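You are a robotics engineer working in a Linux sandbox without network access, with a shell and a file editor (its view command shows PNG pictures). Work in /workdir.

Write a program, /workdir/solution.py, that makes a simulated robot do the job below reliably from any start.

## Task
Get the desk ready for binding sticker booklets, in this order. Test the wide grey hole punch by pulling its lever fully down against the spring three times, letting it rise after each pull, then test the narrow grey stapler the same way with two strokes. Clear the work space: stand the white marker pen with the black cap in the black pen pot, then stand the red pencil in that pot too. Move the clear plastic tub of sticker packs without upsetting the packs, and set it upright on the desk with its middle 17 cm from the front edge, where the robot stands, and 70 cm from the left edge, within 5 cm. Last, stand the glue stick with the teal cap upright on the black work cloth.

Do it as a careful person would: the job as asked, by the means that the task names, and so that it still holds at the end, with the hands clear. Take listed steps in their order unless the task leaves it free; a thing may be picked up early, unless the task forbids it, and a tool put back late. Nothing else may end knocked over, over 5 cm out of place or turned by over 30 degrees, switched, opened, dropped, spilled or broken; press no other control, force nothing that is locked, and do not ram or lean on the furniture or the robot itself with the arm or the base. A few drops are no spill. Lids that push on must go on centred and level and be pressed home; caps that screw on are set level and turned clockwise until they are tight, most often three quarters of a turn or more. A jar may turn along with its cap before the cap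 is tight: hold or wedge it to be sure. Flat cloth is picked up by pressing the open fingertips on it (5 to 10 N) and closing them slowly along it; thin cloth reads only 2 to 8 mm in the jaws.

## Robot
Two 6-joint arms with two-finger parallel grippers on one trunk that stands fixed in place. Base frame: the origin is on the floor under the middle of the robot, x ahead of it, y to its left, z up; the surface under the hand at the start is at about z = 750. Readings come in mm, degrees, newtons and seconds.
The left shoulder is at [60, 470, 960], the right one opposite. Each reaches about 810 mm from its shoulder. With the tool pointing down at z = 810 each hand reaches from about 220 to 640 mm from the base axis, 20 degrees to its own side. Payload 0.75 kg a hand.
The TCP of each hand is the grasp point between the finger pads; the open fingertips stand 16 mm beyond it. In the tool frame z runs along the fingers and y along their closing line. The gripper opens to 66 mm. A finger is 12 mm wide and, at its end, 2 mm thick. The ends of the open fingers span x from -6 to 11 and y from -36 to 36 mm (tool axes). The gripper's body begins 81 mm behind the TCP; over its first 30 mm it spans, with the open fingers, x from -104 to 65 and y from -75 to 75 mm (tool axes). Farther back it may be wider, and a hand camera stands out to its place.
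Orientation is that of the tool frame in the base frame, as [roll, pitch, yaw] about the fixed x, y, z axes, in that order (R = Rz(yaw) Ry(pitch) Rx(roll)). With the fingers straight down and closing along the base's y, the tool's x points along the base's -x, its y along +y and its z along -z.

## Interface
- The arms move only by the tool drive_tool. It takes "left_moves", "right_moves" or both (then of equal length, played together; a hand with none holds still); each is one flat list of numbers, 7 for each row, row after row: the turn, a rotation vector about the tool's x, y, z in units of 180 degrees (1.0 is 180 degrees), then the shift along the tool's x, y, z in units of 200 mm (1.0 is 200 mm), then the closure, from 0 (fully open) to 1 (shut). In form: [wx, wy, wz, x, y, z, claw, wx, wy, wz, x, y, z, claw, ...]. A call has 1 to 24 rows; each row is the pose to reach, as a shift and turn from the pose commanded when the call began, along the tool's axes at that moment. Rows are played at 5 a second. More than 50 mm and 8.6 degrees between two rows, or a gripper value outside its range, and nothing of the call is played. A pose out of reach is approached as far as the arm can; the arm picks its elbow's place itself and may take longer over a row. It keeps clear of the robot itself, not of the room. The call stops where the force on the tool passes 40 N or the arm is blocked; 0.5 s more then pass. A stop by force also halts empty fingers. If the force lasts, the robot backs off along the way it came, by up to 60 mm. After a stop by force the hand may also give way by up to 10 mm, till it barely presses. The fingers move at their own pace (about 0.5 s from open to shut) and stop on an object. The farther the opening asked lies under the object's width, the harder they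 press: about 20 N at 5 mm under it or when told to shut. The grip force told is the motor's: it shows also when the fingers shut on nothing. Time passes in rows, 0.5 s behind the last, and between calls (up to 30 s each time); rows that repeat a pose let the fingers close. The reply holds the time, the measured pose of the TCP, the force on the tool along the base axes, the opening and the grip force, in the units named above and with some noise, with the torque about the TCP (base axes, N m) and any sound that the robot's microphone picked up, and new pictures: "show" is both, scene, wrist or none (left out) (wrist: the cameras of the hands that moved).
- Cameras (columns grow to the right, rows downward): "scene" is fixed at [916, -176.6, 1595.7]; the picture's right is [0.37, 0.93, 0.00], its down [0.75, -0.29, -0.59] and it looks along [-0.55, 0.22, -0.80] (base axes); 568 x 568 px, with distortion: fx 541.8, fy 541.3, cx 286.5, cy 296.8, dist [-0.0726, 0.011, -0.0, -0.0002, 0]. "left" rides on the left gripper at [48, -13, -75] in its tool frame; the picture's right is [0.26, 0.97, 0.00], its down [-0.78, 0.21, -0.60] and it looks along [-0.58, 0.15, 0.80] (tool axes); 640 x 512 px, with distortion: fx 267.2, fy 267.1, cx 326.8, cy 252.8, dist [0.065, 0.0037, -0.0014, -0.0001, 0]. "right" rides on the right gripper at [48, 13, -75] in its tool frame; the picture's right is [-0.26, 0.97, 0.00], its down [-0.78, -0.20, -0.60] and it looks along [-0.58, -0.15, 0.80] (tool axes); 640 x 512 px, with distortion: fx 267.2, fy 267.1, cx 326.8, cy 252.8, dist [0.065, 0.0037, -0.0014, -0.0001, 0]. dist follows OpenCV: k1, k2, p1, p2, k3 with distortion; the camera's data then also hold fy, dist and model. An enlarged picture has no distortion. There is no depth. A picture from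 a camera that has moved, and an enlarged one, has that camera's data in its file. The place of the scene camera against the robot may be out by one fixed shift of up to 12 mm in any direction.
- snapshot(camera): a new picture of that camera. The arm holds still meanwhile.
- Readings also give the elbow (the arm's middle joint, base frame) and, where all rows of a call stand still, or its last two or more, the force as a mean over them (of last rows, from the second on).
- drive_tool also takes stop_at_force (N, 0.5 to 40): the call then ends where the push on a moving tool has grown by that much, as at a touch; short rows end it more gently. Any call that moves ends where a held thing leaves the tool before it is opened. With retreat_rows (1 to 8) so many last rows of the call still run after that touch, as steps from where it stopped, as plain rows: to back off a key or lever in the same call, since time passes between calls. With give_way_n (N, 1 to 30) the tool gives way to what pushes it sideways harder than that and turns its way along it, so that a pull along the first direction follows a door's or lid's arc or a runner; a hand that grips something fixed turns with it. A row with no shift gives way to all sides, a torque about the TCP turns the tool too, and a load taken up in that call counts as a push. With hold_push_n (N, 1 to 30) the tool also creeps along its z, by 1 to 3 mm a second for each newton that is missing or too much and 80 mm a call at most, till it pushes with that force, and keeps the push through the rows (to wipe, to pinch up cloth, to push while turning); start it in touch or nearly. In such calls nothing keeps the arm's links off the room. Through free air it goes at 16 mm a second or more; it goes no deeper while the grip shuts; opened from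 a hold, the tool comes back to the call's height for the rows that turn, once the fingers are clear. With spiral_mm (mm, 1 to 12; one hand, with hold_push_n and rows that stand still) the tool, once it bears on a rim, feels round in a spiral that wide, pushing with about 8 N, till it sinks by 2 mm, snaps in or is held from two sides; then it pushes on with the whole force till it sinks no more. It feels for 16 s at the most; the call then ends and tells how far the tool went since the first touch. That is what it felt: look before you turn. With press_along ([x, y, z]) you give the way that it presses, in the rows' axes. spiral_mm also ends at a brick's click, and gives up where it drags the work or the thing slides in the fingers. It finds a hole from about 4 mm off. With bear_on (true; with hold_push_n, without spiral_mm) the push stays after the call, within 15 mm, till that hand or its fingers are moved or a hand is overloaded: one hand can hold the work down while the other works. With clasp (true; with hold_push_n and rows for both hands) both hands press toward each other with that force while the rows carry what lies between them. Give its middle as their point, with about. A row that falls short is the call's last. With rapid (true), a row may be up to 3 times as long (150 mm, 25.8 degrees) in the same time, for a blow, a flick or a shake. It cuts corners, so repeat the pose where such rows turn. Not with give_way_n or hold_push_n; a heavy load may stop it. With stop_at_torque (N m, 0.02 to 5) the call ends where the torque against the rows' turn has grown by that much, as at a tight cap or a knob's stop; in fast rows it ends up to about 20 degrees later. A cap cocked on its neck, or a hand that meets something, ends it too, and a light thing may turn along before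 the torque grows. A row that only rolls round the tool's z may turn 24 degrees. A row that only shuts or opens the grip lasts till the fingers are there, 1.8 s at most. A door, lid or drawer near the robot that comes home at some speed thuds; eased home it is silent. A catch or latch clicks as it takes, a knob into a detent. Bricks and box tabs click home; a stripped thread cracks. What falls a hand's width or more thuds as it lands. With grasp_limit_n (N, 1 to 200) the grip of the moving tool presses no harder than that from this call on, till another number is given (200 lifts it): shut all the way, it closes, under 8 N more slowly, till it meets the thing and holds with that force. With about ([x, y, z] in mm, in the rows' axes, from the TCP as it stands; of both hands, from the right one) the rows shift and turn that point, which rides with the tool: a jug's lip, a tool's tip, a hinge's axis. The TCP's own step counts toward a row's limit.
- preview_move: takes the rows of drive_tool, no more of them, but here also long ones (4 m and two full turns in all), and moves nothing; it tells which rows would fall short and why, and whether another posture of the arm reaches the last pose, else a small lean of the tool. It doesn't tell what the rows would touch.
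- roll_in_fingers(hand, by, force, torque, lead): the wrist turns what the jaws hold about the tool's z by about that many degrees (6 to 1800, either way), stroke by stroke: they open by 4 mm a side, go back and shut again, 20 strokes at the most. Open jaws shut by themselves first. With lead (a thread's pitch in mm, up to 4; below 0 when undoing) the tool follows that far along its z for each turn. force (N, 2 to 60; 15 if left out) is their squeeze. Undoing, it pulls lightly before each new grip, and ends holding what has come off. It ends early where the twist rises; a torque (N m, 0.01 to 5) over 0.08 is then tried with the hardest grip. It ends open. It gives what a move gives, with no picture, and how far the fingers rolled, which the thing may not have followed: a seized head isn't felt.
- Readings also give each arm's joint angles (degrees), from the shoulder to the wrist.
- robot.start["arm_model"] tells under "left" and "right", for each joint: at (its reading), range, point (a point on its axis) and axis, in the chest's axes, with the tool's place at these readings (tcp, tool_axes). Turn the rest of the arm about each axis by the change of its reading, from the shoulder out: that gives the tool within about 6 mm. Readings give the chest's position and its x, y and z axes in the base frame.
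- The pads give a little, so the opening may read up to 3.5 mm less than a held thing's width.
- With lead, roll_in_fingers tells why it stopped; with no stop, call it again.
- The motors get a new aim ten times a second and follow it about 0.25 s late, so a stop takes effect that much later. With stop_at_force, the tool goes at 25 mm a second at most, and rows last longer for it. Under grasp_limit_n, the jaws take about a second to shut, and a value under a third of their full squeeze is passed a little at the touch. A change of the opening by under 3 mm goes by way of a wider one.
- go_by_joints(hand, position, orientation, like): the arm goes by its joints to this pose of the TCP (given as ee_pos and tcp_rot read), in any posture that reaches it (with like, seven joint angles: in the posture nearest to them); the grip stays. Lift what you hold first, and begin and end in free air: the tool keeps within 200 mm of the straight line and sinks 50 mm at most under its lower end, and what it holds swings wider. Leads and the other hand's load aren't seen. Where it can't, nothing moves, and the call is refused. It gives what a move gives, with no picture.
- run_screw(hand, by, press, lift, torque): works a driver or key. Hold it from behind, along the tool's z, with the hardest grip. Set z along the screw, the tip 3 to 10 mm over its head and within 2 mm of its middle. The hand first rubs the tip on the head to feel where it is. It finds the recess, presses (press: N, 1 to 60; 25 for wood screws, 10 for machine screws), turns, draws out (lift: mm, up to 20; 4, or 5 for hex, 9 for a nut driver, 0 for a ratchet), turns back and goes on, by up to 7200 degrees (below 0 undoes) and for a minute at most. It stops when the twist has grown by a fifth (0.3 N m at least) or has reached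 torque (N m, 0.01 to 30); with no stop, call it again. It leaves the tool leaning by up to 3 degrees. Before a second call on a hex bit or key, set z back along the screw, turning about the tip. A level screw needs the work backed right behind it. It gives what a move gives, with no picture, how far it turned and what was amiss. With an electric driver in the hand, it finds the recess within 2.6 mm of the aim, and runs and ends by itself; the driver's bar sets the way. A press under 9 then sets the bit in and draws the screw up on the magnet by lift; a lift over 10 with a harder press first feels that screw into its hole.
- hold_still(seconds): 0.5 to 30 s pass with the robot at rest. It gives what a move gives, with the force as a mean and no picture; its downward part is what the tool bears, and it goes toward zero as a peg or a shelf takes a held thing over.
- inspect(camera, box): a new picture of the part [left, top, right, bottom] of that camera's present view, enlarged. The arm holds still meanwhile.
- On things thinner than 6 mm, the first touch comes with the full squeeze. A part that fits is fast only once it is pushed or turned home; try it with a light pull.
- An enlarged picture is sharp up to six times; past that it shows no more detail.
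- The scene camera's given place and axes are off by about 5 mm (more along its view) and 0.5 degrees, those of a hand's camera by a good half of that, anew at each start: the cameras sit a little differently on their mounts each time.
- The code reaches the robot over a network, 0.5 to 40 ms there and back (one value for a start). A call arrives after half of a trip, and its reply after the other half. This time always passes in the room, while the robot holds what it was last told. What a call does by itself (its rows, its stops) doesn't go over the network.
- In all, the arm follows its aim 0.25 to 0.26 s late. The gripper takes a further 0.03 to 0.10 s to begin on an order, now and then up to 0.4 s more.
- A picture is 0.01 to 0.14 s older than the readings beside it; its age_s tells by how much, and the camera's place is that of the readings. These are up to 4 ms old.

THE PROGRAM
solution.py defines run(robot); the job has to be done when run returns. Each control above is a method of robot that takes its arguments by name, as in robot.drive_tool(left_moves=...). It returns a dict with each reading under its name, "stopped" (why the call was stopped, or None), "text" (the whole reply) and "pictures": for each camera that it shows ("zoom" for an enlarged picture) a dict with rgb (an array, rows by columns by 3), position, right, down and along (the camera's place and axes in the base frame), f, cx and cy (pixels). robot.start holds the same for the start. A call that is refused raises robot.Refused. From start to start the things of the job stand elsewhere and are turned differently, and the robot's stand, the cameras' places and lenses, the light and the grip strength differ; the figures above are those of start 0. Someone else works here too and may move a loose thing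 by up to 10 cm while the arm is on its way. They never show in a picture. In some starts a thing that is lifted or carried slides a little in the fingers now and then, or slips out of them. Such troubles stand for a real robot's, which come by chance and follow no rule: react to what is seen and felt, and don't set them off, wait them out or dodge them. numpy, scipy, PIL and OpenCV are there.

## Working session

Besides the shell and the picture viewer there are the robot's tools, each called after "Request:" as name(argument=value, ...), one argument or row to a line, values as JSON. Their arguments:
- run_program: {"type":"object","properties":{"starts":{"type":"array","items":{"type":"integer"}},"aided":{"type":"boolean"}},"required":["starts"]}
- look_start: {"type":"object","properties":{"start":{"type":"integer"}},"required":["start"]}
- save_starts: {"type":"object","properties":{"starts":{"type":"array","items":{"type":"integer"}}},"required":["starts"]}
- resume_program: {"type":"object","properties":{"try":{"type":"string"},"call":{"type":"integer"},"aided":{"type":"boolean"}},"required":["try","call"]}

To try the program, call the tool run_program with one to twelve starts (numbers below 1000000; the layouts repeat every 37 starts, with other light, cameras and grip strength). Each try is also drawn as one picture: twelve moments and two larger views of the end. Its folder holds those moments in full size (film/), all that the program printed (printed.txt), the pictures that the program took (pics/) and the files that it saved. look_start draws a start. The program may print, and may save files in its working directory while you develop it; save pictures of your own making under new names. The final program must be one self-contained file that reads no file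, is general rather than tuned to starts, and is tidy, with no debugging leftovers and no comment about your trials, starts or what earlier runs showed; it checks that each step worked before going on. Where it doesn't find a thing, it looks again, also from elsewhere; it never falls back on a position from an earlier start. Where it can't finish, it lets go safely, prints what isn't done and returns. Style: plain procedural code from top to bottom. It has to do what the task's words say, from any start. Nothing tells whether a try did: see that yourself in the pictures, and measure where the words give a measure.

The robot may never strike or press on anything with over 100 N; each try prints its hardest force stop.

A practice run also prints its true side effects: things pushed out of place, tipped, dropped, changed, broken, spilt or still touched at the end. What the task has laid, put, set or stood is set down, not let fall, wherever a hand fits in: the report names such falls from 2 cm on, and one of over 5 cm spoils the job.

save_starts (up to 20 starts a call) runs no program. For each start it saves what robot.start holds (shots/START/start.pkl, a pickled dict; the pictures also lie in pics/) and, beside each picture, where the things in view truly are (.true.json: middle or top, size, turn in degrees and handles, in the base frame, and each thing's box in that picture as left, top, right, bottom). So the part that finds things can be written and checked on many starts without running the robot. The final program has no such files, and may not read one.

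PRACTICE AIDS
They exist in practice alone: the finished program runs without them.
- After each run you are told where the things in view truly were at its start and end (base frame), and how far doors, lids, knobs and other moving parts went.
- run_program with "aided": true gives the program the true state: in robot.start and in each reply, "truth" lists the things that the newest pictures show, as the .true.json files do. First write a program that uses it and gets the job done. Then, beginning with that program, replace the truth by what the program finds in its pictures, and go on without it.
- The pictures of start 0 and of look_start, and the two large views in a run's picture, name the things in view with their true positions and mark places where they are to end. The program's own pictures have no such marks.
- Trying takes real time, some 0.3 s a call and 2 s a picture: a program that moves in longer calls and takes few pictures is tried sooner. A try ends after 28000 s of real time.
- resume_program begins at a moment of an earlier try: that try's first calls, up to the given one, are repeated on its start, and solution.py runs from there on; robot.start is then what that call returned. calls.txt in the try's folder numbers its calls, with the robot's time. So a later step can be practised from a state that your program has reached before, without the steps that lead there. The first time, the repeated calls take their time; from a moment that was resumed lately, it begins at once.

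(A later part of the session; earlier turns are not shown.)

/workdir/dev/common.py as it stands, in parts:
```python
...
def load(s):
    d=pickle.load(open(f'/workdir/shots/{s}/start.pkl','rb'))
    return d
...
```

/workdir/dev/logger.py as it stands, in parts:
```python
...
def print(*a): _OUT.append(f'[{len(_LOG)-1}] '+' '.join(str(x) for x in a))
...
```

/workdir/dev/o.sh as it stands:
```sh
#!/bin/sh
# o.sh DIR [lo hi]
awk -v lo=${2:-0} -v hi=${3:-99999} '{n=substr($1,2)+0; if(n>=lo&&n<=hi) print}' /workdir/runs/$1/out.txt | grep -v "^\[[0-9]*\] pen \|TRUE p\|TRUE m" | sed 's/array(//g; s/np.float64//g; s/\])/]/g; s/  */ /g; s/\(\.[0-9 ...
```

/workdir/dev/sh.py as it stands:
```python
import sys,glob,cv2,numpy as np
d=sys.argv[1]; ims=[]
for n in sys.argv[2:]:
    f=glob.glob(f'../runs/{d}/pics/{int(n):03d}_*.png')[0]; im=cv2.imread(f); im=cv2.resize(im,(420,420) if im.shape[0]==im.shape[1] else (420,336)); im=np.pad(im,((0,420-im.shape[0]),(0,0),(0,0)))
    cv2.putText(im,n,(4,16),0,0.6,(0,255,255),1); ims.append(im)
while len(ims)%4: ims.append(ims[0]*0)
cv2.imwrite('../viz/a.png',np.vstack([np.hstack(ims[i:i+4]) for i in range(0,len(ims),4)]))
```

Request:
run_program(
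  starts=[1022,1023,1024,1025,1026,1027],
  aided=true,
)

```text
start 1022: the program ran to its end; ended at 541 s after 279 calls; force stops 0; side effects: none; picture: runs/050_start1022/film.png
truly, at the start (base frame, mm): hole punch lever middle [330.0, -310.0, 808.0], turned to -0.0 degrees (shut 0.0, open 16.0); stapler arm middle [360.0, -131.0, 791.0], turned to -0.0 degrees (shut 0.0, open 9.0); marker pen middle [433.0, -14.0, 759.0], turned -103.0 degrees; pen pot top [592.0, 246.0, 754.0], turned -41.0 degrees; pencil middle [270.0, 40.0, 754.0], turned -139.0 degrees; sticker tub middle [639.0, -123.0, 783.0], turned -135.0 degrees; desk front strip top [275.0, -150.0, 750.0], turned -90.0 degrees; glue stick middle [379.0, -403.0, 798.0], turned -74.0 degrees; work cloth middle [567.0, -439.0, 751.0]; stapler middle [360.0, -130.0, 766.0], turned -90.0 degrees; hole punch middle [340.0, -310.0, 769.0], turned -90.0 degrees; pencil middle [562.0, 235.0, 839.0], turned 21.0 degrees; pen middle [588.0, 217.0, 825.0], turned 79.0 degrees; pond sticker pack middle [610.0, -79.0, 769.0], turned -135.0 degrees; lilac sticker pack middle [610.0, -82.0, 768.0], turned -135.0 degrees; night sticker pack middle [613.0, -85.0, 770.0], turned -135.0 degrees
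truly, at the end (base frame, mm): hole punch lever middle [333.0, -310.0, 808.0], turned to -0.0 degrees (shut 0.0, open 16.0); stapler arm middle [360.0, -133.0, 791.0], turned to -0.0 degrees (shut 0.0, open 9.0); marker pen middle [601.0, 247.0, 821.0], turned -50.0 degrees; pen pot top [592.0, 246.0, 754.0], turned -41.0 degrees; pencil middle [615.0, 268.0, 840.0], turned -145.0 degrees; sticker tub middle [326.0, 60.0, 783.0], turned -26.0 degrees; desk front strip top [275.0, -150.0, 750.0], turned -90.0 degrees; glue stick middle [508.0, -425.0, 800.0], turned -79.0 degrees; work cloth middle [567.0, -439.0, 751.0]; index card middle [490.0, 640.0, 751.0], turned -87.0 degrees; hole punch middle [343.0, -310.0, 769.0], turned -90.0 degrees; index card middle [610.0, 640.0, 751.0], turned -90.0 degrees
truly, parts that move: hole punch lever turns from 0 (shut) to 16 (open) degrees: -0 at the start, -0 to 16 on the way, -0 at the end; stapler arm turns from 0 (shut) to 9 (open) degrees: -0 at the start, -0 to 9 on the way, -0 at the end; pen case lid turns from 0 (shut) to 115 (open) degrees: -0 at the start, -0 to -0 on the way, -0 at the end

start 1023: the program ran to its end; ended at 610 s after 293 calls; force stops 0; side effects: none; picture: runs/050_start1023/film.png
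truly, at the start (base frame, mm): hole punch lever middle [330.0, -110.0, 808.0], turned to -0.0 degrees (shut 0.0, open 16.0); stapler arm middle [360.0, 69.0, 791.0], turned to -0.0 degrees (shut 0.0, open 9.0); marker pen middle [482.0, 249.0, 759.0], turned 174.0 degrees; pencil middle [337.0, 261.0, 754.0], turned -106.0 degrees; sticker tub middle [639.0, 77.0, 783.0], turned -135.0 degrees; desk front strip top [275.0, 50.0, 750.0], turned -90.0 degrees; glue stick middle [366.0, -241.0, 798.0], turned 73.0 degrees; work cloth middle [567.0, -239.0, 751.0]; hole punch middle [340.0, -110.0, 769.0], turned -90.0 degrees; stapler middle [360.0, 70.0, 766.0], turned -90.0 degrees; pencil middle [551.0, 370.0, 839.0], turned 119.0 degrees; pen middle [508.0, 400.0, 825.0], turned -7.0 degrees; marker pen middle [525.0, 385.0, 821.0], turned 164.0 degrees; pencil middle [521.0, 426.0, 839.0], turned -62.0 degrees; pen middle [565.0, 398.0, 825.0], turned 177.0 degrees; pen middle [552.0, 421.0, 825.0], turned -121.0 degrees
truly, at the end (base frame, mm): hole punch lever middle [332.0, -110.0, 808.0], turned to -0.0 degrees (shut 0.0, open 16.0); stapler arm middle [360.0, 68.0, 791.0], turned to -0.0 degrees (shut 0.0, open 9.0); marker pen middle [540.0, 398.0, 821.0], turned 34.0 degrees; pen pot top [536.0, 398.0, 754.0], turned 57.0 degrees; pencil middle [510.0, 417.0, 840.0], turned -60.0 degrees; sticker tub middle [324.0, 250.0, 783.0], turned -145.0 degrees; desk front strip top [275.0, 50.0, 750.0], turned -90.0 degrees; glue stick middle [518.0, -269.0, 800.0], turned 67.0 degrees; work cloth middle [567.0, -239.0, 751.0]; pencil middle [521.0, 426.0, 839.0], turned -62.0 degrees; pen middle [508.0, 400.0, 825.0], turned -7.0 degrees; pen middle [552.0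, 421.0, 825.0], turned -121.0 degrees; marker pen middle [525.0, 385.0, 821.0], turned 164.0 degrees; pencil middle [551.0, 370.0, 839.0], turned 119.0 degrees; pen middle [565.0, 398.0, 824.0], turned 177.0 degrees; moon sticker pack middle [330.0, 301.0, 774.0], turned -145.0 degrees
truly, parts that move: hole punch lever turns from 0 (shut) to 16 (open) degrees: -0 at the start, -0 to 16 on the way, -0 at the end; stapler arm turns from 0 (shut) to 9 (open) degrees: -0 at the start, -0 to 9 on the way, -0 at the end; pen case lid turns from 0 (shut) to 115 (open) degrees: -0 at the start, -0 to -0 on the way, -0 at the end

start 1024: the program ran to its end; ended at 583 s after 298 calls; force stops 0; side effects: none; picture: runs/050_start1024/film.png
truly, at the start (base frame, mm): hole punch lever middle [330.0, -110.0, 808.0], turned to -0.0 degrees (shut 0.0, open 16.0); stapler arm middle [360.0, 69.0, 791.0], turned to -0.0 degrees (shut 0.0, open 9.0); marker pen middle [421.0, 106.0, 759.0], turned 84.0 degrees; pencil middle [309.0, 231.0, 754.0], turned -50.0 degrees; sticker tub middle [639.0, 77.0, 783.0], turned -135.0 degrees; desk front strip top [275.0, 50.0, 750.0], turned -90.0 degrees; glue stick middle [379.0, -241.0, 798.0], turned -37.0 degrees; work cloth middle [567.0, -239.0, 751.0]; pencil middle [537.0, 327.0, 839.0], turned 80.0 degrees; hole punch middle [340.0, -110.0, 769.0], turned -90.0 degrees; pen middle [516.0, 350.0, 825.0], turned 21.0 degrees; pen middle [521.0, 377.0, 825.0], turned -41.0 degrees; pencil middle [549.0, 390.0, 839.0], turned -99.0 degrees; pen middle [564.0, 340.0, 825.0], turned 135.0 degrees; stapler middle [360.0, 70.0, 766.0], turned -90.0 degrees; marker pen middle [559.0, 362.0, 821.0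], turned -54.0 degrees
truly, at the end (base frame, mm): hole punch lever middle [333.0, -110.0, 808.0], turned to -0.0 degrees (shut 0.0, open 16.0); stapler arm middle [360.0, 68.0, 791.0], turned to -0.0 degrees (shut 0.0, open 9.0); marker pen middle [537.0, 353.0, 821.0], turned -38.0 degrees; pencil middle [521.0, 334.0, 840.0], turned 60.0 degrees; sticker tub middle [315.0, 252.0, 783.0], turned -142.0 degrees; desk front strip top [275.0, 50.0, 750.0], turned -90.0 degrees; glue stick middle [501.0, -246.0, 800.0], turned -36.0 degrees; work cloth middle [567.0, -239.0, 751.0]; pen middle [521.0, 377.0, 824.0], turned -41.0 degrees; pencil middle [548.0, 390.0, 839.0], turned -99.0 degrees; moon sticker pack middle [318.0, 302.0, 774.0], turned -142.0 degrees; pen middle [516.0, 350.0, 825.0], turned 21.0 degrees; index card middle [490.0, 840.0, 751.0], turned -87.0 degrees; pond sticker pack middle [291.0, 298.0, 770.0], turned -142.0 degrees; lilac sticker pack middle [290.0, 296.0, 769.0], turned -142.0 degrees; night sticker pack middle [291.0, 293.0, 770.0], turned -142.0 degrees
truly, parts that move: hole punch lever turns from 0 (shut) to 16 (open) degrees: -0 at the start, -0 to 16 on the way, -0 at the end; stapler arm turns from 0 (shut) to 9 (open) degrees: -0 at the start, -0 to 9 on the way, -0 at the end; pen case lid turns from 0 (shut) to 115 (open) degrees: -0 at the start, -0 to -0 on the way, -0 at the end

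start 1025: the program ran to its end; ended at 699 s after 361 calls; force stops 0; side effects: none; picture: runs/050_start1025/film.png
truly, at the start (base frame, mm): hole punch lever middle [330.0, -310.0, 808.0], turned to -0.0 degrees (shut 0.0, open 16.0); stapler arm middle [360.0, -131.0, 791.0], turned to -0.0 degrees (shut 0.0, open 9.0); marker pen middle [469.0, -41.0, 759.0], turned 90.0 degrees; pen pot top [552.0, 153.0, 754.0], turned 140.0 degrees; pencil middle [339.0, 5.0, 754.0], turned -14.0 degrees; sticker tub middle [639.0, -123.0, 783.0], turned -135.0 degrees; desk front strip top [275.0, -150.0, 750.0], turned -90.0 degrees; glue stick middle [383.0, -419.0, 798.0], turned -64.0 degrees; work cloth middle [567.0, -439.0, 751.0]; pencil middle [522.0, 141.0, 839.0], turned 21.0 degrees; hole punch middle [340.0, -310.0, 769.0], turned -90.0 degrees; stapler middle [360.0, -130.0, 766.0], turned -90.0 degrees; pen middle [547.0, 125.0, 825.0], turned 76.0 degrees; pen middle [531.0, 171.0, 825.0], turned -38.0 degrees; marker pen middle [563.0, 141.0, 821.0], turned -113.0 degrees; pen middle [556.0, 181.0, 825.0], turned -100.0 degrees
truly, at the end (base frame, mm): hole punch lever middle [334.0, -310.0, 808.0], turned to -0.0 degrees (shut 0.0, open 16.0); stapler arm middle [360.0, -132.0, 791.0], turned to -0.0 degrees (shut 0.0, open 9.0); marker pen middle [546.0, 157.0, 821.0], turned -52.0 degrees; pencil middle [540.0, 183.0, 840.0], turned -84.0 degrees; sticker tub middle [326.0, 60.0, 783.0], turned -27.0 degrees; desk front strip top [275.0, -150.0, 750.0], turned -90.0 degrees; glue stick middle [545.0, -462.0, 800.0], turned -60.0 degrees; work cloth middle [567.0, -439.0, 751.0]; hole punch middle [345.0, -310.0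, 769.0], turned -90.0 degrees; index card middle [610.0, 640.0, 751.0], turned -90.0 degrees
truly, parts that move: hole punch lever turns from 0 (shut) to 16 (open) degrees: -0 at the start, -0 to 16 on the way, -0 at the end; stapler arm turns from 0 (shut) to 9 (open) degrees: -0 at the start, -0 to 9 on the way, -0 at the end; pen case lid turns from 0 (shut) to 115 (open) degrees: -0 at the start, -0 to -0 on the way, -0 at the end

start 1026: the program ran to its end; ended at 605 s after 308 calls; force stops 0; side effects: none; picture: runs/050_start1026/film.png
truly, at the start (base frame, mm): hole punch lever middle [330.0, -110.0, 808.0], turned to -0.0 degrees (shut 0.0, open 16.0); stapler arm middle [360.0, 69.0, 791.0], turned to -0.0 degrees (shut 0.0, open 9.0); marker pen middle [426.0, 58.0, 759.0], turned -93.0 degrees; pen pot top [600.0, 375.0, 754.0], turned -65.0 degrees; pencil middle [334.0, 225.0, 754.0], turned 153.0 degrees; sticker tub middle [639.0, 77.0, 783.0], turned -135.0 degrees; desk front strip top [275.0, 50.0, 750.0], turned -90.0 degrees; glue stick middle [343.0, -203.0, 798.0], turned -85.0 degrees; work cloth middle [567.0, -239.0, 751.0]; hole punch middle [340.0, -110.0, 769.0], turned -90.0 degrees; stapler middle [360.0, 70.0, 766.0], turned -90.0 degrees; pencil middle [568.0, 377.0, 839.0], turned -3.0 degrees; pen middle [585.0, 351.0, 825.0], turned 55.0 degrees; pen middle [611.0, 349.0, 825.0], turned 117.0 degrees; marker pen middle [595.0, 391.0, 821.0], turned 42.0 degrees; pencil middle [632.0, 373.0, 839.0], turned 176.0 degrees
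truly, at the end (base frame, mm): hole punch lever middle [332.0, -110.0, 808.0], turned to -0.0 degrees (shut 0.0, open 16.0); stapler arm middle [360.0, 68.0, 791.0], turned to -0.0 degrees (shut 0.0, open 9.0); marker pen middle [608.0, 372.0, 821.0], turned -4.0 degrees; pen pot top [600.0, 375.0, 754.0], turned -65.0 degrees; pencil middle [630.0, 387.0, 840.0], turned -167.0 degrees; sticker tub middle [317.0, 246.0, 783.0], turned -163.0 degrees; desk front strip top [275.0, 50.0, 750.0], turned -90.0 degrees; glue stick middle [502.0, -234.0, 800.0], turned -81.0 degrees; work cloth middle [567.0, -239.0, 751.0]; index card middle [490.0, 840.0, 751.0], turned -87.0 degrees; letter sheet middle [530.0, -815.0, 750.0]; pond sticker pack middle [312.0, 298.0, 769.0], turned -163.0 degrees; lilac sticker pack middle [311.0, 297.0, 768.0], turned -163.0 degrees; pencil middle [568.0, 377.0, 839.0], turned -3.0 degrees; night sticker pack middle [311.0, 293.0, 770.0], turned -163.0 degrees; moon sticker pack middle [339.0, 292.0, 774.0], turned -163.0 degrees
truly, parts that move: hole punch lever turns from 0 (shut) to 16 (open) degrees: -0 at the start, -0 to 16 on the way, -0 at the end; stapler arm turns from 0 (shut) to 9 (open) degrees: -0 at the start, -0 to 9 on the way, -0 at the end; pen case lid turns from 0 (shut) to 115 (open) degrees: -0 at the start, -0 to -0 on the way, -0 at the end

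start 1027: the program ran to its end; ended at 551 s after 284 calls; force stops 0; side effects: none; picture: runs/050_start1027/film.png
truly, at the start (base frame, mm): hole punch lever middle [330.0, -310.0, 808.0], turned to -0.0 degrees (shut 0.0, open 16.0); stapler arm middle [360.0, -131.0, 791.0], turned to -0.0 degrees (shut 0.0, open 9.0); marker pen middle [474.0, -33.0, 759.0], turned 86.0 degrees; pen pot top [553.0, 258.0, 754.0], turned 11.0 degrees; pencil middle [285.0, 37.0, 754.0], turned 92.0 degrees; sticker tub middle [639.0, -123.0, 783.0], turned -135.0 degrees; desk front strip top [275.0, -150.0, 750.0], turned -90.0 degrees; glue stick middle [342.0, -427.0, 798.0], turned 80.0 degrees; work cloth middle [567.0, -439.0, 751.0]; hole punch middle [340.0, -310.0, 769.0], turned -90.0 degrees; stapler middle [360.0, -130.0, 766.0], turned -90.0 degrees; pen case lid middle [661.0, -346.0, 772.0], turned to -0.0 degrees (shut 0.0, open 115.0); pen case middle [661.0, -346.0, 757.0], turned -90.0 degrees; rosy sticker pack middle [640.0, -163.0, 787.0], turned -135.0 degrees; pebble sticker pack middle [628.0, -148.0, 781.0], turned -135.0 degrees; landscape sticker pack middle [643.0, -156.0, 786.0], turned -135.0 degrees
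truly, at the end (base frame, mm): hole punch lever middle [333.0, -310.0, 808.0], turned to -0.0 degrees (shut 0.0, open 16.0); stapler arm middle [360.0, -132.0, 791.0], turned to -0.0 degrees (shut 0.0, open 9.0); marker pen middle [559.0, 255.0, 821.0], turned -3.0 degrees; pencil middle [529.0, 235.0, 840.0], turned -148.0 degrees; sticker tub middle [341.0, 51.0, 783.0], turned -25.0 degrees; desk front strip top [275.0, -150.0, 750.0], turned -90.0 degrees; glue stick middle [544.0, -459.0, 800.0], turned 83.0 degrees; work cloth middle [567.0, -439.0, 751.0]; hole punch middle [343.0, -310.0, 769.0], turned -90.0 degrees
truly, parts that move: hole punch lever turns from 0 (shut) to 16 (open) degrees: -0 at the start, -0 to 16 on the way, -0 at the end; stapler arm turns from 0 (shut) to 9 (open) degrees: -0 at the start, -0 to 9 on the way, -0 at the end; pen case lid turns from 0 (shut) to 115 (open) degrees: -0 at the start, -0 to -0 on the way, -0 at the end
```

```bash
cd /workdir/dev; grep  "Trouble\|not show\|CRASH\|Not done" ../runs/050_*/out.txt; python3 t77.py '050_*' | grep -v 'stage\| at '| cut -c1-170; cat t71.py | head -30; python3 t71.py '050_*' | tail -20; cp -r parts parts_v3; cp final_sol.py final_v3.py
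```

```text
../runs/050_start1023/out.txt:[108] Trouble: the marker has been moved.
../runs/050_start1025/out.txt:[223] Trouble: the pencil is not in the fingers.
../runs/050_start1026/out.txt:[116] Trouble: the left arm was stopped on its way.
== 050_start1022
169 entry 27@45 worth 34 floor 8 az -36
    [('mark', '9@6'), ('penc', '31@20'), ('penc', '31@-159'), ('pen', '27@77'), ('pen', '28@-42'), ('pen', '29@-97'), ('mark', '16@132')]
   197 bottom est [-1. -2.  7.] F [0.4, -1.0, 5.3] true mid [2. 2.] tip z 5.0 yaw/tilt -145.0 89 pot [0. 0.]
   199 released est [28.] F [] true mid [4. 2.] tip z 4.0 yaw/tilt -145.0 89 pot [0. 0.]
   248 released est [35.] F [] true mid [4. 2.] tip z 4.0 yaw/tilt -145.0 89 pot [0. 0.]
   274 released est [49.] F [] true mid [4. 2.] tip z 4.0 yaw/tilt -145.0 89 pot [0. 0.]
== 050_start1023
184 entry 27@146 worth 40 floor 8 az 30
    [('mark', '4@0'), ('penc', '31@118'), ('penc', '31@-61'), ('pen', '28@175'), ('pen', '28@55'), ('pen', '29@0'), ('mark', '17@-130')]
   210 bottom est [ 1. -0.  9.] F [2.4, -3.7, 6.9] true mid [-2.  3.] tip z 12.0 yaw/tilt -56.0 90 pot [0. 0.]
   212 released est [30.] F [] true mid [-4.  4.] tip z 4.0 yaw/tilt -60.0 90 pot [0. 0.]
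   262 released est [44.] F [] true mid [-4.  4.] tip z 4.0 yaw/tilt -60.0 90 pot [0. 0.]
   288 released est [55.] F [] true mid [-4.  4.] tip z 4.0 yaw/tilt -60.0 90 pot [0. 0.]
== 050_start1024
190 entry 27@-130 worth 38 floor 8 az -66
    [('mark', '8@-135'), ('penc', '32@-100'), ('penc', '31@80'), ('pen', '28@-161'), ('pen', '28@140'), ('pen', '28@-42'), ('mark', '16@10')]
   214 bottom est [-1. -0.  8.] F [3.6, 2.0, 5.2] true mid [-3. -3.] tip z 9.0 yaw/tilt 57.0 89 pot [0. 0.]
   216 released est [23.] F [] true mid [-4. -4.] tip z 4.0 yaw/tilt 60.0 88 pot [0. 0.]
   266 released est [38.] F [] true mid [-4. -4.] tip z 4.0 yaw/tilt 60.0 88 pot [0. 0.]
   293 released est [52.] F [] true mid [-4. -4.] tip z 4.0 yaw/tilt 60.0 88 pot [0. 0.]
== 050_start1025
248 entry 27@109 worth 39 floor 8 az -6
255 entry 27@109 worth 38 floor 8 az -6
    [('mark', '7@146'), ('penc', '31@-159'), ('penc', '31@20'), ('pen', '28@140'), ('pen', '28@83'), ('pen', '28@-100'), ('mark', '16@-47')]
   274 bottom est [ 1. -2.  8.] F [1.7, -4.4, 5.0] true mid [-2.  2.] tip z 13.0 yaw/tilt -80.0 92 pot [0. 0.]
   276 released est [31.] F [] true mid [-3.  4.] tip z 4.0 yaw/tilt -84.0 93 pot [0. 0.]
   329 released est [31.] F [] true mid [-3.  4.] tip z 4.0 yaw/tilt -84.0 93 pot [0. 0.]
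   356 released est [55.] F [] true mid [-3.  4.] tip z 4.0 yaw/tilt -84.0 93 pot [0. 0.]
== 050_start1026
200 entry 27@22 worth 40 floor 8 az -54
    [('mark', '8@-20'), ('penc', '32@-3'), ('penc', '32@176'), ('pen', '28@53'), ('pen', '28@-67'), ('pen', '28@-122'), ('mark', '16@107')]
   220 bottom est [-5. -3.  5.] F [-16.7, -2.0, 1.9] true mid [0. 0.] tip z 5.0 yaw/tilt -168.0 89 pot [0. 0.]
   222 released est [6.] F [] true mid [4. 2.] tip z 4.0 yaw/tilt -167.0 87 pot [0. 0.]
   271 released est [42.] F [] true mid [4. 2.] tip z 4.0 yaw/tilt -167.0 87 pot [0. 0.]
   302 released est [56.] F [] true mid [4. 2.] tip z 4.0 yaw/tilt -167.0 87 pot [0. 0.]
== 050_start1027
174 entry 27@-135 worth 39 floor 13 az -60
    [('mark', '6@-26'), ('penc', '32@-107'), ('penc', '31@71'), ('pen', '28@129'), ('pen', '29@-46'), ('pen', '28@10'), ('mark', '17@-176')]
   198 bottom est [-0. -1. 14.] F [4.0, 0.0, 6.2] true mid [-4. -4.] tip z 14.0 yaw/tilt -134.0 89 pot [0. 0.]
   200 released est [24.] F [] true mid [-4. -4.] tip z 4.0 yaw/tilt -148.0 90 pot [0. 0.]
   249 released est [31.] F [] true mid [-4. -4.] tip z 4.0 yaw/tilt -148.0 90 pot [0. 0.]
   279 released est [55.] F [] true mid [-4. -4.] tip z 4.0 yaw/tilt -148.0 90 pot [0. 0.]
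import pickle,sys,glob,numpy as np,re
from scipy.optimize import linear_sum_assignment as lsa
for d in sorted(sum([glob.glob('/workdir/runs/'+a) for a in sys.argv[1:]],[])):
    try: L=pickle.load(open(d+'/log.pkl','rb')); out=open(d+'/out.txt').read().split('\n')
    except Exception: continue
    ev={}
    for l in out:
        m=re.match(r'\[(\d+)\] (entry|at|stage|bottom|take marker|take pencil|released)',l)
        if m: ev.setdefault(int(m[1]),[]).append(m[2])
    prev=None; msg=[]; rod='?'; st=0
    for e in L:
        if 'entry' in ev.get(e['n']-1,[]): st=0
        for k in ev.get(e['n']-1,[]):
            if k.startswith('take'): rod=k[5]
            if k in('at','stage','bottom'): st+=1
        T=e.get('truth')
        if not T: continue
        names=[t['name'] for t in T]
        if 'work cloth' in names: T2=T[names.index('work cloth')+1:]
        else: T2=T
        P=[(t['name'],np.array(t['centre'])) for t in T if t['name'] in('pen','pencil','marker pen') and 'goal' not in t and not t.get('task') and 800<t['centre'][2]<839.5]
        if prev:
            mv=[]
            for n,c in P:
                ds=[np.linalg.norm(c-c2) for n2,c2 in prev if n2==n]
                if len(P)==len(prev) and ds and min(ds)>3.5: mv.append('%s%d'%(n[:4],min(ds)))
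            if mv and e['call']=='drive_tool': msg.append('%d %s st%d %s:%s'%(e['n'],rod,st,[s for s in e['stack'] if s not in('play','follow','move')][-1][:7],','.join(mv)))
        prev=P
    if msg: print(d[14:],' | '.join(msg))
050_start1022 140 m st6 set_fin:mark17
050_start1023 152 m st6 set_fin:mark16
050_start1025 1 ? st0 travel:penc64 | 170 m st6 set_fin:mark13 | 226 p st6 travel:penc63 | 278 p st6 travel:pen49,mark23
050_start1026 1 ? st0 travel:pen49
050_start1027 144 m st6 set_fin:mark17 | 168 m st6 take:pen27 | 174 p st6 lift:penc64
```

```bash
cd /workdir/dev; ./o.sh 050_start1026 100 135 | grep -v "TRUE\|centred" | cut -c1-180; python3 - <<'E'
import pickle,numpy as np
np.set_printoptions(precision=1,suppress=True,linewidth=200)
L=pickle.load(open('/workdir/runs/050_start1026/log.pkl','rb'))
for n in range(110,121):
    e=L[n]; print(n,e['call'],e['stack'][-5:-1],e.get('left_ee_pos'),e.get('left_joint angles'),e.get('right_ee_pos'),e.get('stopped'))
print(L[116]['text'][:900])
E
```

```text
[100] fit ['pen pot'] [601.5 372.1 750. ] 0 [0.89, 0.57, 0.27, 0.89]
[100] top red marker [ -4. 14. 137.9] [ -1.4 -0.5 -57.3] 1.04
[107] fit ['marker'] [426.6 57.4 759. ] 84 [0.61, 0.42, 0.39, 0.61, 0.24]
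[112] fit ['marker'] [426.6 56.2 759. ] 84 [0.5, 0.36, 0.36, 0.5, 0.21]
[112] last look marker [ 0. 0. -0.] [-1.2 -0.2 0. ] 0.5 0.5
[114] take marker ([-0.2, 0.1, -0.1], [ 1.1, 1.7, -0.1]) 15.4 [-10.1, 5.7, 5.2]
[115] entry ((15.35), [ 9., -3., 0.], 25.0, 0) 1320
[116] Trouble: the left arm was stopped on its way.
[116] 
[118] released marker [90.5]
[122] fit ['marker'] [443.4 70.8 759. ] 75 [0.75, 0.4, 0.42, 0.75, 0.19]
[127] fit ['pen pot'] [601.5 372.2 750. ] 0 [0.88, 0.25, 0.72, 0.88]
[127] top red marker [ -4. 14.2 138. ] [ -1.2 -0.6 -57.3] 1.04
[134] fit ['marker'] [444.7 68.9 759. ] 75 [0.56, 0.39, 0.39, 0.56, 0.22]
110 drive_tool ['take', 'move', 'settle', 'follow'] [427.2, 123.0, 791.2] [25.5, 42.4, 0.0, 98.8, 76.7, 53.1, -131.7] [280.0, -625.2, 1051.2] None
111 snapshot ['take_rod', 'take', 'last_look', 'close_views'] None None None None
112 inspect ['take_rod', 'take', 'last_look', 'close_views'] None None None None
113 drive_tool ['take', 'reach_down', 'move', 'follow'] [428.8, 123.4, 766.3] [25.4, 46.1, 0.0, 97.8, 78.9, 52.4, -135.5] [279.8, -625.1, 1051.3] None
114 drive_tool ['take_by_end', 'take_rod', 'take', 'set_fingers'] [429.2, 122.8, 766.3] [25.4, 46.2, 0.0, 97.7, 79.1, 52.4, -135.5] [279.7, -625.1, 1051.4] None
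115 drive_tool ['take_rod', 'lift', 'move', 'follow'] [431.3, 122.6, 803.9] [25.4, 40.9, 0.0, 98.5, 75.5, 53.3, -129.8] [279.6, -625.0, 1051.3] None
116 drive_tool ['line_up', 'carry', 'travel', 'follow'] [465.7, 143.2, 855.5] [23.1, 35.5, 0.0, 91.0, 58.4, 56.3, -136.9] [279.1, -624.9, 1051.4] stopped in row 9 (left hand): the held thing left the tool; the commanded pose is now the measured one
117 drive_tool ['attempt', 'let_go', 'release', 'set_fingers'] [465.2, 143.5, 855.0] [23.1, 35.5, 0.0, 91.1, 58.4, 56.3, -137.0] [279.2, -625.0, 1051.6] None
118 drive_tool ['let_go', 'release', 'move', 'follow'] [460.2, 144.7, 888.0] [23.1, 31.7, 0.0, 90.3, 55.4, 59.8, -130.2] [279.3, -625.0, 1051.9] None
119 drive_tool ['let_go', 'park', 'travel', 'follow'] [411.0, 497.8, 992.5] [-14.8, 0.7, 0.0, 104.2, 18.7, 77.8, -46.1] [279.5, -625.1, 1052.1] None
120 drive_tool ['let_go', 'park', 'travel', 'follow'] [269.9, 626.1, 1044.3] [-35.5, -16.7, 0.0, 110.7, -1.6, 88.5, -0.9] [279.5, -625.2, 1052.2] None
clock: 243.2
left_ee_pos: [465.7, 143.2, 855.5]
left_tcp_rot: [154.7, 41.2, 46.0]
left_ft_force: [6.0, -0.7, 4.5]
left_wrist_torque: [0.0, 0.13, -0.37]
left_gripper_width: 0.2
left_grasp_force: 23.1
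left_joint angles: [23.1, 35.5, 0.0, 91.0, 58.4, 56.3, -136.9]
left_elbow: [263.1, 380.3, 1167.7]
right_ee_pos: [279.1, -624.9, 1051.4]
right_tcp_rot: [178.7, 0.9, 145.5]
right_ft_force: [-5.3, 2.2, -5.3]
right_wrist_torque: [-0.13, -0.39, -0.03]
right_gripper_width: 66.3
right_grasp_force: 0.1
right_joint angles: [-36.2, -17.7, 0.0, 110.1, 1.3, 86.7, -1.9]
right_elbow: [33.2, -450.6, 1263.0]
left joints allow a turn about the tool's z of: [30.0, -310.0]
chest position: [0.2, 0.1, 959.9]
chest axes: [[1.0, 0.0, 0.0], [0.0, 1.0, 0.0], [0.0, 0.0, 1.0]]
stopped in row 9 (left hand): the held thing left the tool; the commanded pose is now the measured one
```

```bash
cd /workdir/dev; cp final_v3.py ../solution.py; grep -n "TRACE\|TRUE\|pickle\|open(" ../solution.py; awk 'length>120' ../solution.py; wc -l ../solution.py
```

```text
2034 ../solution.py
```

Request:
run_program(
  starts=[1028,1029,1030,1032,1033,1034],
)

```text
start 1028: the program ran to its end; ended at 533 s after 275 calls; force stops 0; side effects: none; picture: runs/051_start1028/film.png
truly, at the start (base frame, mm): hole punch lever middle [280.0, -110.0, 808.0], turned to -0.0 degrees (shut 0.0, open 16.0); stapler arm middle [310.0, 69.0, 791.0], turned to -0.0 degrees (shut 0.0, open 9.0); marker pen middle [394.0, 83.0, 759.0], turned 96.0 degrees; pen pot top [629.0, 321.0, 754.0], turned -114.0 degrees; pencil middle [307.0, 313.0, 754.0], turned 41.0 degrees; sticker tub middle [589.0, 77.0, 783.0], turned -135.0 degrees; desk front strip top [225.0, 50.0, 750.0], turned -90.0 degrees; glue stick middle [306.0, -204.0, 798.0], turned -81.0 degrees; work cloth middle [517.0, -239.0, 751.0]; hole punch middle [290.0, -110.0, 769.0], turned -90.0 degrees; stapler middle [310.0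, 70.0, 766.0], turned -90.0 degrees; pencil middle [610.0, 346.0, 839.0], turned -52.0 degrees; pen middle [601.0, 317.0, 825.0], turned 6.0 degrees; pen middle [617.0, 296.0, 825.0], turned 68.0 degrees; pencil middle [648.0, 295.0, 839.0], turned 127.0 degrees; pebble sticker pack middle [578.0, 52.0, 781.0], turned -135.0 degrees
truly, at the end (base frame, mm): hole punch lever middle [282.0, -110.0, 808.0], turned to -0.0 degrees (shut 0.0, open 16.0); stapler arm middle [310.0, 68.0, 791.0], turned to -0.0 degrees (shut 0.0, open 9.0); marker pen middle [632.0, 315.0, 821.0], turned 9.0 degrees; pen pot top [629.0, 321.0, 754.0], turned -114.0 degrees; pencil middle [632.0, 289.0, 840.0], turned -69.0 degrees; sticker tub middle [281.0, 265.0, 783.0], turned 105.0 degrees; desk front strip top [225.0, 50.0, 750.0], turned -90.0 degrees; glue stick middle [496.0, -257.0, 800.0], turned -81.0 degrees; work cloth middle [517.0, -239.0, 751.0]; index card middle [440.0, 840.0, 751.0], turned -87.0 degrees; letter sheet middle [480.0, -815.0, 750.0]; pebble sticker pack middle [267.0, 286.0, 780.0], turned 105.0 degrees; rosy sticker pack middle [248.0, 283.0, 786.0], turned 105.0 degrees; checked sticker pack middle [312.0, 287.0, 776.0], turned 105.0 degrees; landscape sticker pack middle [252.0, 276.0, 786.0], turned 105.0 degrees; posy sticker pack middle [311.0, 273.0, 777.0], turned 105.0 degrees
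truly, parts that move: hole punch lever turns from 0 (shut) to 16 (open) degrees: -0 at the start, -0 to 16 on the way, -0 at the end; stapler arm turns from 0 (shut) to 9 (open) degrees: -0 at the start, -0 to 9 on the way, -0 at the end; pen case lid turns from 0 (shut) to 115 (open) degrees: -0 at the start, -0 to -0 on the way, -0 at the end; resin lamp switch slides from 0 (shut) to 12 (open) mm: 0 at the start, 0 to 0 on the way, 0 at the end
All done.

start 1029: the program ran to its end; ended at 554 s after 272 calls; force stops 0; side effects: none; picture: runs/051_start1029/film.png
truly, at the start (base frame, mm): hole punch lever middle [330.0, -110.0, 808.0], turned to -0.0 degrees (shut 0.0, open 16.0); stapler arm middle [360.0, 69.0, 791.0], turned to -0.0 degrees (shut 0.0, open 9.0); marker pen middle [454.0, 229.0, 759.0], turned -64.0 degrees; pen pot top [574.0, 302.0, 754.0], turned -123.0 degrees; pencil middle [321.0, 276.0, 754.0], turned 42.0 degrees; sticker tub middle [639.0, 77.0, 783.0], turned -135.0 degrees; desk front strip top [275.0, 50.0, 750.0], turned -90.0 degrees; glue stick middle [370.0, -245.0, 798.0], turned 67.0 degrees; work cloth middle [567.0, -239.0, 751.0]; hole punch middle [340.0, -110.0, 769.0], turned -90.0 degrees; stapler middle [360.0, 70.0, 766.0], turned -90.0 degrees; pen middle [545.0, 302.0, 825.0], turned -3.0 degrees; pencil middle [559.0, 330.0, 839.0], turned -61.0 degrees; pen middle [558.0, 279.0, 825.0], turned 59.0 degrees; pencil middle [589.0, 273.0, 839.0], turned 118.0 degrees; marker pen middle [585.0, 315.0, 821.0], turned -17.0 degrees
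truly, at the end (base frame, mm): hole punch lever middle [332.0, -110.0, 808.0], turned to -0.0 degrees (shut 0.0, open 16.0); stapler arm middle [360.0, 68.0, 791.0], turned to -0.0 degrees (shut 0.0, open 9.0); marker pen middle [576.0, 295.0, 821.0], turned 7.0 degrees; pen pot top [574.0, 302.0, 754.0], turned -123.0 degrees; pencil middle [550.0, 281.0, 840.0], turned -81.0 degrees; sticker tub middle [317.0, 256.0, 783.0], turned -157.0 degrees; desk front strip top [275.0, 50.0, 750.0], turned -90.0 degrees; glue stick middle [504.0, -259.0, 800.0], turned 66.0 degrees; work cloth middle [567.0, -239.0, 751.0]; pond sticker pack middle [306.0, 307.0, 770.0], turned -157.0 degrees; lilac sticker pack middle [305.0, 306.0, 769.0], turned -157.0 degrees; moon sticker pack middle [333.0, 305.0, 774.0], turned -157.0 degrees; night sticker pack middle [305.0, 303.0, 770.0], turned -157.0 degrees; index card middle [490.0, 840.0, 751.0], turned -87.0 degrees; tulip sticker pack middle [305.0, 295.0, 775.0], turned -157.0 degrees; rosebud sticker pack middle [302.0, 291.0, 776.0], turned -157.0 degrees
truly, parts that move: hole punch lever turns from 0 (shut) to 16 (open) degrees: -0 at the start, -0 to 16 on the way, -0 at the end; stapler arm turns from 0 (shut) to 9 (open) degrees: -0 at the start, -0 to 9 on the way, -0 at the end; pen case lid turns from 0 (shut) to 115 (open) degrees: -0 at the start, -0 to -0 on the way, -0 at the end
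All done.

start 1030: the program ran to its end; ended at 551 s after 281 calls; force stops 0; side effects: none; picture: runs/051_start1030/film.png
truly, at the start (base frame, mm): hole punch lever middle [330.0, -110.0, 808.0], turned to -0.0 degrees (shut 0.0, open 16.0); stapler arm middle [360.0, 69.0, 791.0], turned to -0.0 degrees (shut 0.0, open 9.0); marker pen middle [422.0, 254.0, 759.0], turned -84.0 degrees; pen pot top [614.0, 359.0, 754.0], turned 38.0 degrees; pencil middle [308.0, 229.0, 754.0], turned -101.0 degrees; sticker tub middle [639.0, 77.0, 783.0], turned -135.0 degrees; desk front strip top [275.0, 50.0, 750.0], turned -90.0 degrees; glue stick middle [369.0, -204.0, 798.0], turned -143.0 degrees; work cloth middle [567.0, -239.0, 751.0]; hole punch middle [340.0, -110.0, 769.0], turned -90.0 degrees; stapler middle [360.0, 70.0, 766.0], turned -90.0 degrees; pen middle [588.0, 370.0, 825.0], turned -26.0 degrees; pencil middle [619.0, 327.0, 839.0], turned 100.0 degrees; marker pen middle [600.0, 351.0, 821.0], turned 144.0 degrees; pencil middle [609.0, 391.0, 839.0], turned -81.0 degrees; pebble sticker pack middle [628.0, 52.0, 781.0], turned -135.0 degrees
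truly, at the end (base frame, mm): hole punch lever middle [332.0, -109.0, 808.0], turned to -0.0 degrees (shut 0.0, open 16.0); stapler arm middle [360.0, 68.0, 791.0], turned to -0.0 degrees (shut 0.0, open 9.0); marker pen middle [635.0, 364.0, 821.0], turned -167.0 degrees; pen pot top [614.0, 359.0, 754.0], turned 38.0 degrees; pencil middle [592.0, 362.0, 827.0], turned -55.0 degrees; sticker tub middle [315.0, 255.0, 783.0], turned -149.0 degrees; desk front strip top [275.0, 50.0, 750.0], turned -90.0 degrees; glue stick middle [510.0, -267.0, 800.0], turned -143.0 degrees; work cloth middle [567.0, -239.0, 751.0]; moon sticker pack middle [323.0, 305.0, 774.0], turned -149.0 degrees; pond sticker pack middle [297.0, 304.0, 771.0], turned -149.0 degrees; lilac sticker pack middle [296.0, 302.0, 769.0], turned -149.0 degrees; night sticker pack middle [296.0, 300.0, 770.0], turned -149.0 degrees; tulip sticker pack middle [297.0, 292.0, 774.0], turned -149.0 degrees; letter sheet middle [530.0, -815.0, 750.0]; rosebud sticker pack middle [295.0, 288.0, 775.0], turned -149.0 degrees
truly, parts that move: hole punch lever turns from 0 (shut) to 16 (open) degrees: -0 at the start, -0 to 16 on the way, -0 at the end; stapler arm turns from 0 (shut) to 9 (open) degrees: -0 at the start, -0 to 9 on the way, -0 at the end; pen case lid turns from 0 (shut) to 115 (open) degrees: -0 at the start, -0 to -0 on the way, -0 at the end; resin lamp switch slides from 0 (shut) to 12 (open) mm: 0 at the start, 0 to 0 on the way, 0 at the end
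All done.

start 1032: the program ran to its end; ended at 544 s after 271 calls; force stops 0; side effects: none; picture: runs/051_start1032/film.png
truly, at the start (base frame, mm): hole punch lever middle [330.0, -110.0, 808.0], turned to -0.0 degrees (shut 0.0, open 16.0); stapler arm middle [360.0, 69.0, 791.0], turned to -0.0 degrees (shut 0.0, open 9.0); marker pen middle [426.0, 80.0, 759.0], turned -110.0 degrees; pen pot top [543.0, 387.0, 754.0], turned 78.0 degrees; pencil middle [365.0, 270.0, 754.0], turned -170.0 degrees; sticker tub middle [639.0, 77.0, 783.0], turned -135.0 degrees; desk front strip top [275.0, 50.0, 750.0], turned -90.0 degrees; glue stick middle [336.0, -208.0, 798.0], turned 138.0 degrees; work cloth middle [567.0, -239.0, 751.0]; hole punch middle [340.0, -110.0, 769.0], turned -90.0 degrees; pen middle [516.0, 379.0, 825.0], turned 14.0 degrees; pencil middle [519.0, 408.0, 839.0], turned -41.0 degrees; pencil middle [567.0, 366.0, 839.0], turned 140.0 degrees; marker pen middle [537.0, 371.0, 821.0], turned -176.0 degrees; stapler middle [360.0, 70.0, 766.0], turned -90.0 degrees; pen middle [550.0, 414.0, 825.0], turned -100.0 degrees
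truly, at the end (base frame, mm): hole punch lever middle [333.0, -109.0, 808.0], turned to -0.0 degrees (shut 0.0, open 16.0); stapler arm middle [360.0, 68.0, 791.0], turned to -0.0 degrees (shut 0.0, open 9.0); marker pen middle [556.0, 401.0, 822.0], turned -145.0 degrees; pen pot top [543.0, 387.0, 754.0], turned 78.0 degrees; pencil middle [527.0, 369.0, 829.0], turned -7.0 degrees; sticker tub middle [316.0, 254.0, 783.0], turned -167.0 degrees; desk front strip top [275.0, 50.0, 750.0], turned -90.0 degrees; glue stick middle [515.0, -273.0, 800.0], turned 144.0 degrees; work cloth middle [567.0, -239.0, 751.0]; pencil middle [519.0, 408.0, 839.0], turned -41.0 degrees; pen middle [516.0, 380.0, 825.0], turned 3.0 degrees; pen middle [549.0, 415.0, 825.0], turned -91.0 degrees; marker pen middle [536.0, 399.0, 819.0], turned -87.0 degrees; pond sticker pack middle [314.0, 306.0, 771.0], turned -167.0 degrees; lilac sticker pack middle [312.0, 305.0, 770.0], turned -167.0 degrees; night sticker pack middle [312.0, 302.0, 770.0], turned -167.0 degrees
truly, parts that move: hole punch lever turns from 0 (shut) to 16 (open) degrees: -0 at the start, -0 to 16 on the way, -0 at the end; stapler arm turns from 0 (shut) to 9 (open) degrees: -0 at the start, -0 to 9 on the way, -0 at the end; pen case lid turns from 0 (shut) to 115 (open) degrees: -0 at the start, -0 to -0 on the way, -0 at the end
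All done.

start 1033: the program ran to its end; ended at 547 s after 274 calls; force stops 0; side effects: none; picture: runs/051_start1033/film.png
truly, at the start (base frame, mm): hole punch lever middle [330.0, -110.0, 808.0], turned to -0.0 degrees (shut 0.0, open 16.0); stapler arm middle [360.0, 69.0, 791.0], turned to -0.0 degrees (shut 0.0, open 9.0); marker pen middle [457.0, 101.0, 759.0], turned -86.0 degrees; pen pot top [555.0, 295.0, 754.0], turned -152.0 degrees; pencil middle [304.0, 323.0, 754.0], turned 35.0 degrees; sticker tub middle [639.0, 77.0, 783.0], turned -135.0 degrees; desk front strip top [275.0, 50.0, 750.0], turned -90.0 degrees; glue stick middle [334.0, -239.0, 798.0], turned 48.0 degrees; work cloth middle [567.0, -239.0, 751.0]; hole punch middle [340.0, -110.0, 769.0], turned -90.0 degrees; stapler middle [360.0, 70.0, 766.0], turned -90.0 degrees; pen middle [530.0, 282.0, 825.0], turned 30.0 degrees; pencil middle [554.0, 263.0, 839.0], turned 89.0 degrees; pen middle [530.0, 309.0, 825.0], turned -32.0 degrees; pencil middle [556.0, 327.0, 839.0], turned -90.0 degrees; pen middle [579.0, 279.0, 825.0], turned 144.0 degrees
truly, at the end (base frame, mm): hole punch lever middle [331.0, -110.0, 808.0], turned to -0.0 degrees (shut 0.0, open 16.0); stapler arm middle [360.0, 68.0, 791.0], turned to -0.0 degrees (shut 0.0, open 9.0); marker pen middle [549.0, 294.0, 821.0], turned 1.0 degrees; pen pot top [555.0, 295.0, 754.0], turned -152.0 degrees; pencil middle [540.0, 267.0, 840.0], turned -111.0 degrees; sticker tub middle [323.0, 260.0, 783.0], turned -17.0 degrees; desk front strip top [275.0, 50.0, 750.0], turned -90.0 degrees; glue stick middle [497.0, -239.0, 800.0], turned 48.0 degrees; work cloth middle [567.0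, -239.0, 751.0]; dot sticker pack middle [322.0, 303.0, 786.0], turned -17.0 degrees; dot sticker pack middle [317.0, 299.0, 782.0], turned -17.0 degrees; index card middle [490.0, 840.0, 751.0], turned -87.0 degrees; letter sheet middle [530.0, -815.0, 750.0]; thank-you sticker pack middle [313.0, 277.0, 787.0], turned -17.0 degrees; landscape sticker pack middle [351.0, 281.0, 787.0], turned -17.0 degrees; flower sticker pack middle [306.0, 276.0, 785.0], turned -17.0 degrees
truly, parts that move: hole punch lever turns from 0 (shut) to 16 (open) degrees: -0 at the start, -0 to 16 on the way, -0 at the end; stapler arm turns from 0 (shut) to 9 (open) degrees: -0 at the start, -0 to 9 on the way, -0 at the end; pen case lid turns from 0 (shut) to 115 (open) degrees: -0 at the start, -0 to -0 on the way, -0 at the end
All done.

start 1034: the program ran to its end; ended at 596 s after 304 calls; force stops 0; side effects: none; picture: runs/051_start1034/film.png
truly, at the start (base frame, mm): hole punch lever middle [330.0, -310.0, 808.0], turned to -0.0 degrees (shut 0.0, open 16.0); stapler arm middle [360.0, -131.0, 791.0], turned to -0.0 degrees (shut 0.0, open 9.0); marker pen middle [434.0, -18.0, 759.0], turned 79.0 degrees; pen pot top [562.0, 267.0, 754.0], turned -6.0 degrees; pencil middle [290.0, 164.0, 754.0], turned 168.0 degrees; sticker tub middle [639.0, -123.0, 783.0], turned -135.0 degrees; desk front strip top [275.0, -150.0, 750.0], turned -90.0 degrees; glue stick middle [381.0, -436.0, 798.0], turned -41.0 degrees; work cloth middle [567.0, -439.0, 751.0]; pencil middle [544.0, 241.0, 839.0], turned 56.0 degrees; hole punch middle [340.0, -310.0, 769.0], turned -90.0 degrees; stapler middle [360.0, -130.0, 766.0], turned -90.0 degrees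; pen middle [575.0, 241.0, 825.0], turned 114.0 degrees; marker pen middle [546.0, 271.0, 821.0], turned 101.0 degrees; pen middle [551.0, 293.0, 825.0], turned -70.0 degrees; pen middle [590.0, 263.0, 825.0], turned 176.0 degrees
truly, at the end (base frame, mm): hole punch lever middle [334.0, -310.0, 808.0], turned to -0.0 degrees (shut 0.0, open 16.0); stapler arm middle [360.0, -132.0, 791.0], turned to -0.0 degrees (shut 0.0, open 9.0); marker pen middle [565.0, 262.0, 821.0], turned -38.0 degrees; pencil middle [563.0, 299.0, 840.0], turned 84.0 degrees; sticker tub middle [341.0, 54.0, 783.0], turned -26.0 degrees; desk front strip top [275.0, -150.0, 750.0], turned -90.0 degrees; glue stick middle [542.0, -458.0, 800.0], turned -42.0 degrees; work cloth middle [567.0, -439.0, 751.0]; index card middle [490.0, 640.0, 751.0], turned -87.0 degrees; hole punch middle [344.0, -310.0, 769.0], turned -90.0 degrees
truly, parts that move: hole punch lever turns from 0 (shut) to 16 (open) degrees: -0 at the start, -0 to 16 on the way, -0 at the end; stapler arm turns from 0 (shut) to 9 (open) degrees: -0 at the start, -0 to 9 on the way, -0 at the end; pen case lid turns from 0 (shut) to 115 (open) degrees: -0 at the start, -0 to -0 on the way, -0 at the end
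Trouble: the left arm was stopped on its way.
All done.
```

```bash
cd /workdir/dev; for d in 051_start1032 051_start1030; do ls ../runs/$d/pics/*.png | xargs -n1 basename | sed 's/.png//' | sed -n '30,85p' | tr '\n' ' '; echo; done; sed -n 95,150p ../runs/051_start1032/calls.txt | tr '\n' ';'
```

```text
113_right 114_zoom 115_zoom 122_left 123_zoom 127_left 128_zoom 139_right 140_zoom 141_zoom 145_zoom 146_zoom 150_zoom 151_zoom 153_zoom 154_zoom 163_right 164_zoom 165_zoom 169_scene 172_right 173_zoom 174_zoom 182_left 183_zoom 186_left 187_zoom 197_right 198_zoom 199_zoom 201_zoom 202_zoom 204_zoom 205_zoom 207_zoom 208_zoom 214_zoom 215_zoom 225_right 226_zoom 227_zoom 230_scene 231_scene 232_zoom 236_left 237_zoom 241_left 242_zoom 250_left 251_zoom 255_left 256_zoom 274_scene 275_zoom 276_scene 277_scene 
114_right 115_zoom 116_zoom 123_left 124_zoom 126_left 127_zoom 130_left 131_zoom 141_right 142_zoom 143_zoom 145_zoom 146_zoom 149_zoom 150_zoom 152_zoom 153_zoom 160_zoom 161_zoom 172_right 173_zoom 174_zoom 177_scene 180_right 181_zoom 182_zoom 189_left 190_zoom 193_left 194_zoom 205_right 206_zoom 207_zoom 212_zoom 213_zoom 218_zoom 219_zoom 222_zoom 223_zoom 234_right 235_zoom 236_zoom 239_scene 240_scene 241_zoom 245_left 246_zoom 250_left 251_zoom 259_left 260_zoom 265_left 266_zoom 284_scene 285_zoom 
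95 208.5 s inspect;96 213.5 s drive_tool;97 217.6 s drive_tool;98 219.2 s drive_tool;99 223.4 s drive_tool;100 227.5 s drive_tool;101 227.5 s snapshot;102 227.6 s inspect;103 229.8 s drive_tool;104 231.4 s drive_tool;105 232.7 s drive_tool;106 232.7 s snapshot;107 232.8 s inspect;108 235.9 s drive_tool;109 237.3 s drive_tool;110 239.2 s drive_tool;111 243.8 s drive_tool;112 247.8 s drive_tool;113 251.8 s drive_tool;114 256.0 s drive_tool;115 260.1 s drive_tool;116 260.1 s snapshot;117 260.2 s inspect;118 260.3 s inspect;119 264.7 s drive_tool;120 266.0 s drive_tool;121 266.0 s inspect;122 266.1 s inspect;123 269.0 s drive_tool;124 270.3 s drive_tool;125 271.7 s drive_tool;126 271.7 s inspect;127 271.8 s inspect;128 274.8 s drive_tool;129 274.9 s inspect;130 274.9 s inspect;131 278.5 s drive_tool;132 280.8 s drive_tool;133 282.9 s drive_tool;134 284.3 s drive_tool;135 286.8 s drive_tool;136 291.6 s drive_tool;137 292.9 s drive_tool;138 292.9 s snapshot;139 293.0 s inspect;140 293.1 s inspect;141 298.4 s drive_tool;142 302.5 s drive_tool;143 302.5 s snapshot;144 307.2 s drive_tool;145 311.3 s drive_tool;146 311.4 s snapshot;147 311.4 s inspect;148 311.5 s inspect;149 316.8 s drive_tool;150 320.9 s drive_tool;
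```

```bash
cd /workdir/dev; python3 sh.py 051_start1032 114 115 153 154 164 165 226 227; cp ../viz/a.png ../viz/b.png; python3 sh.py 051_start1030 115 116 160 161 173 174 235 236
```

```text
(no output)
```

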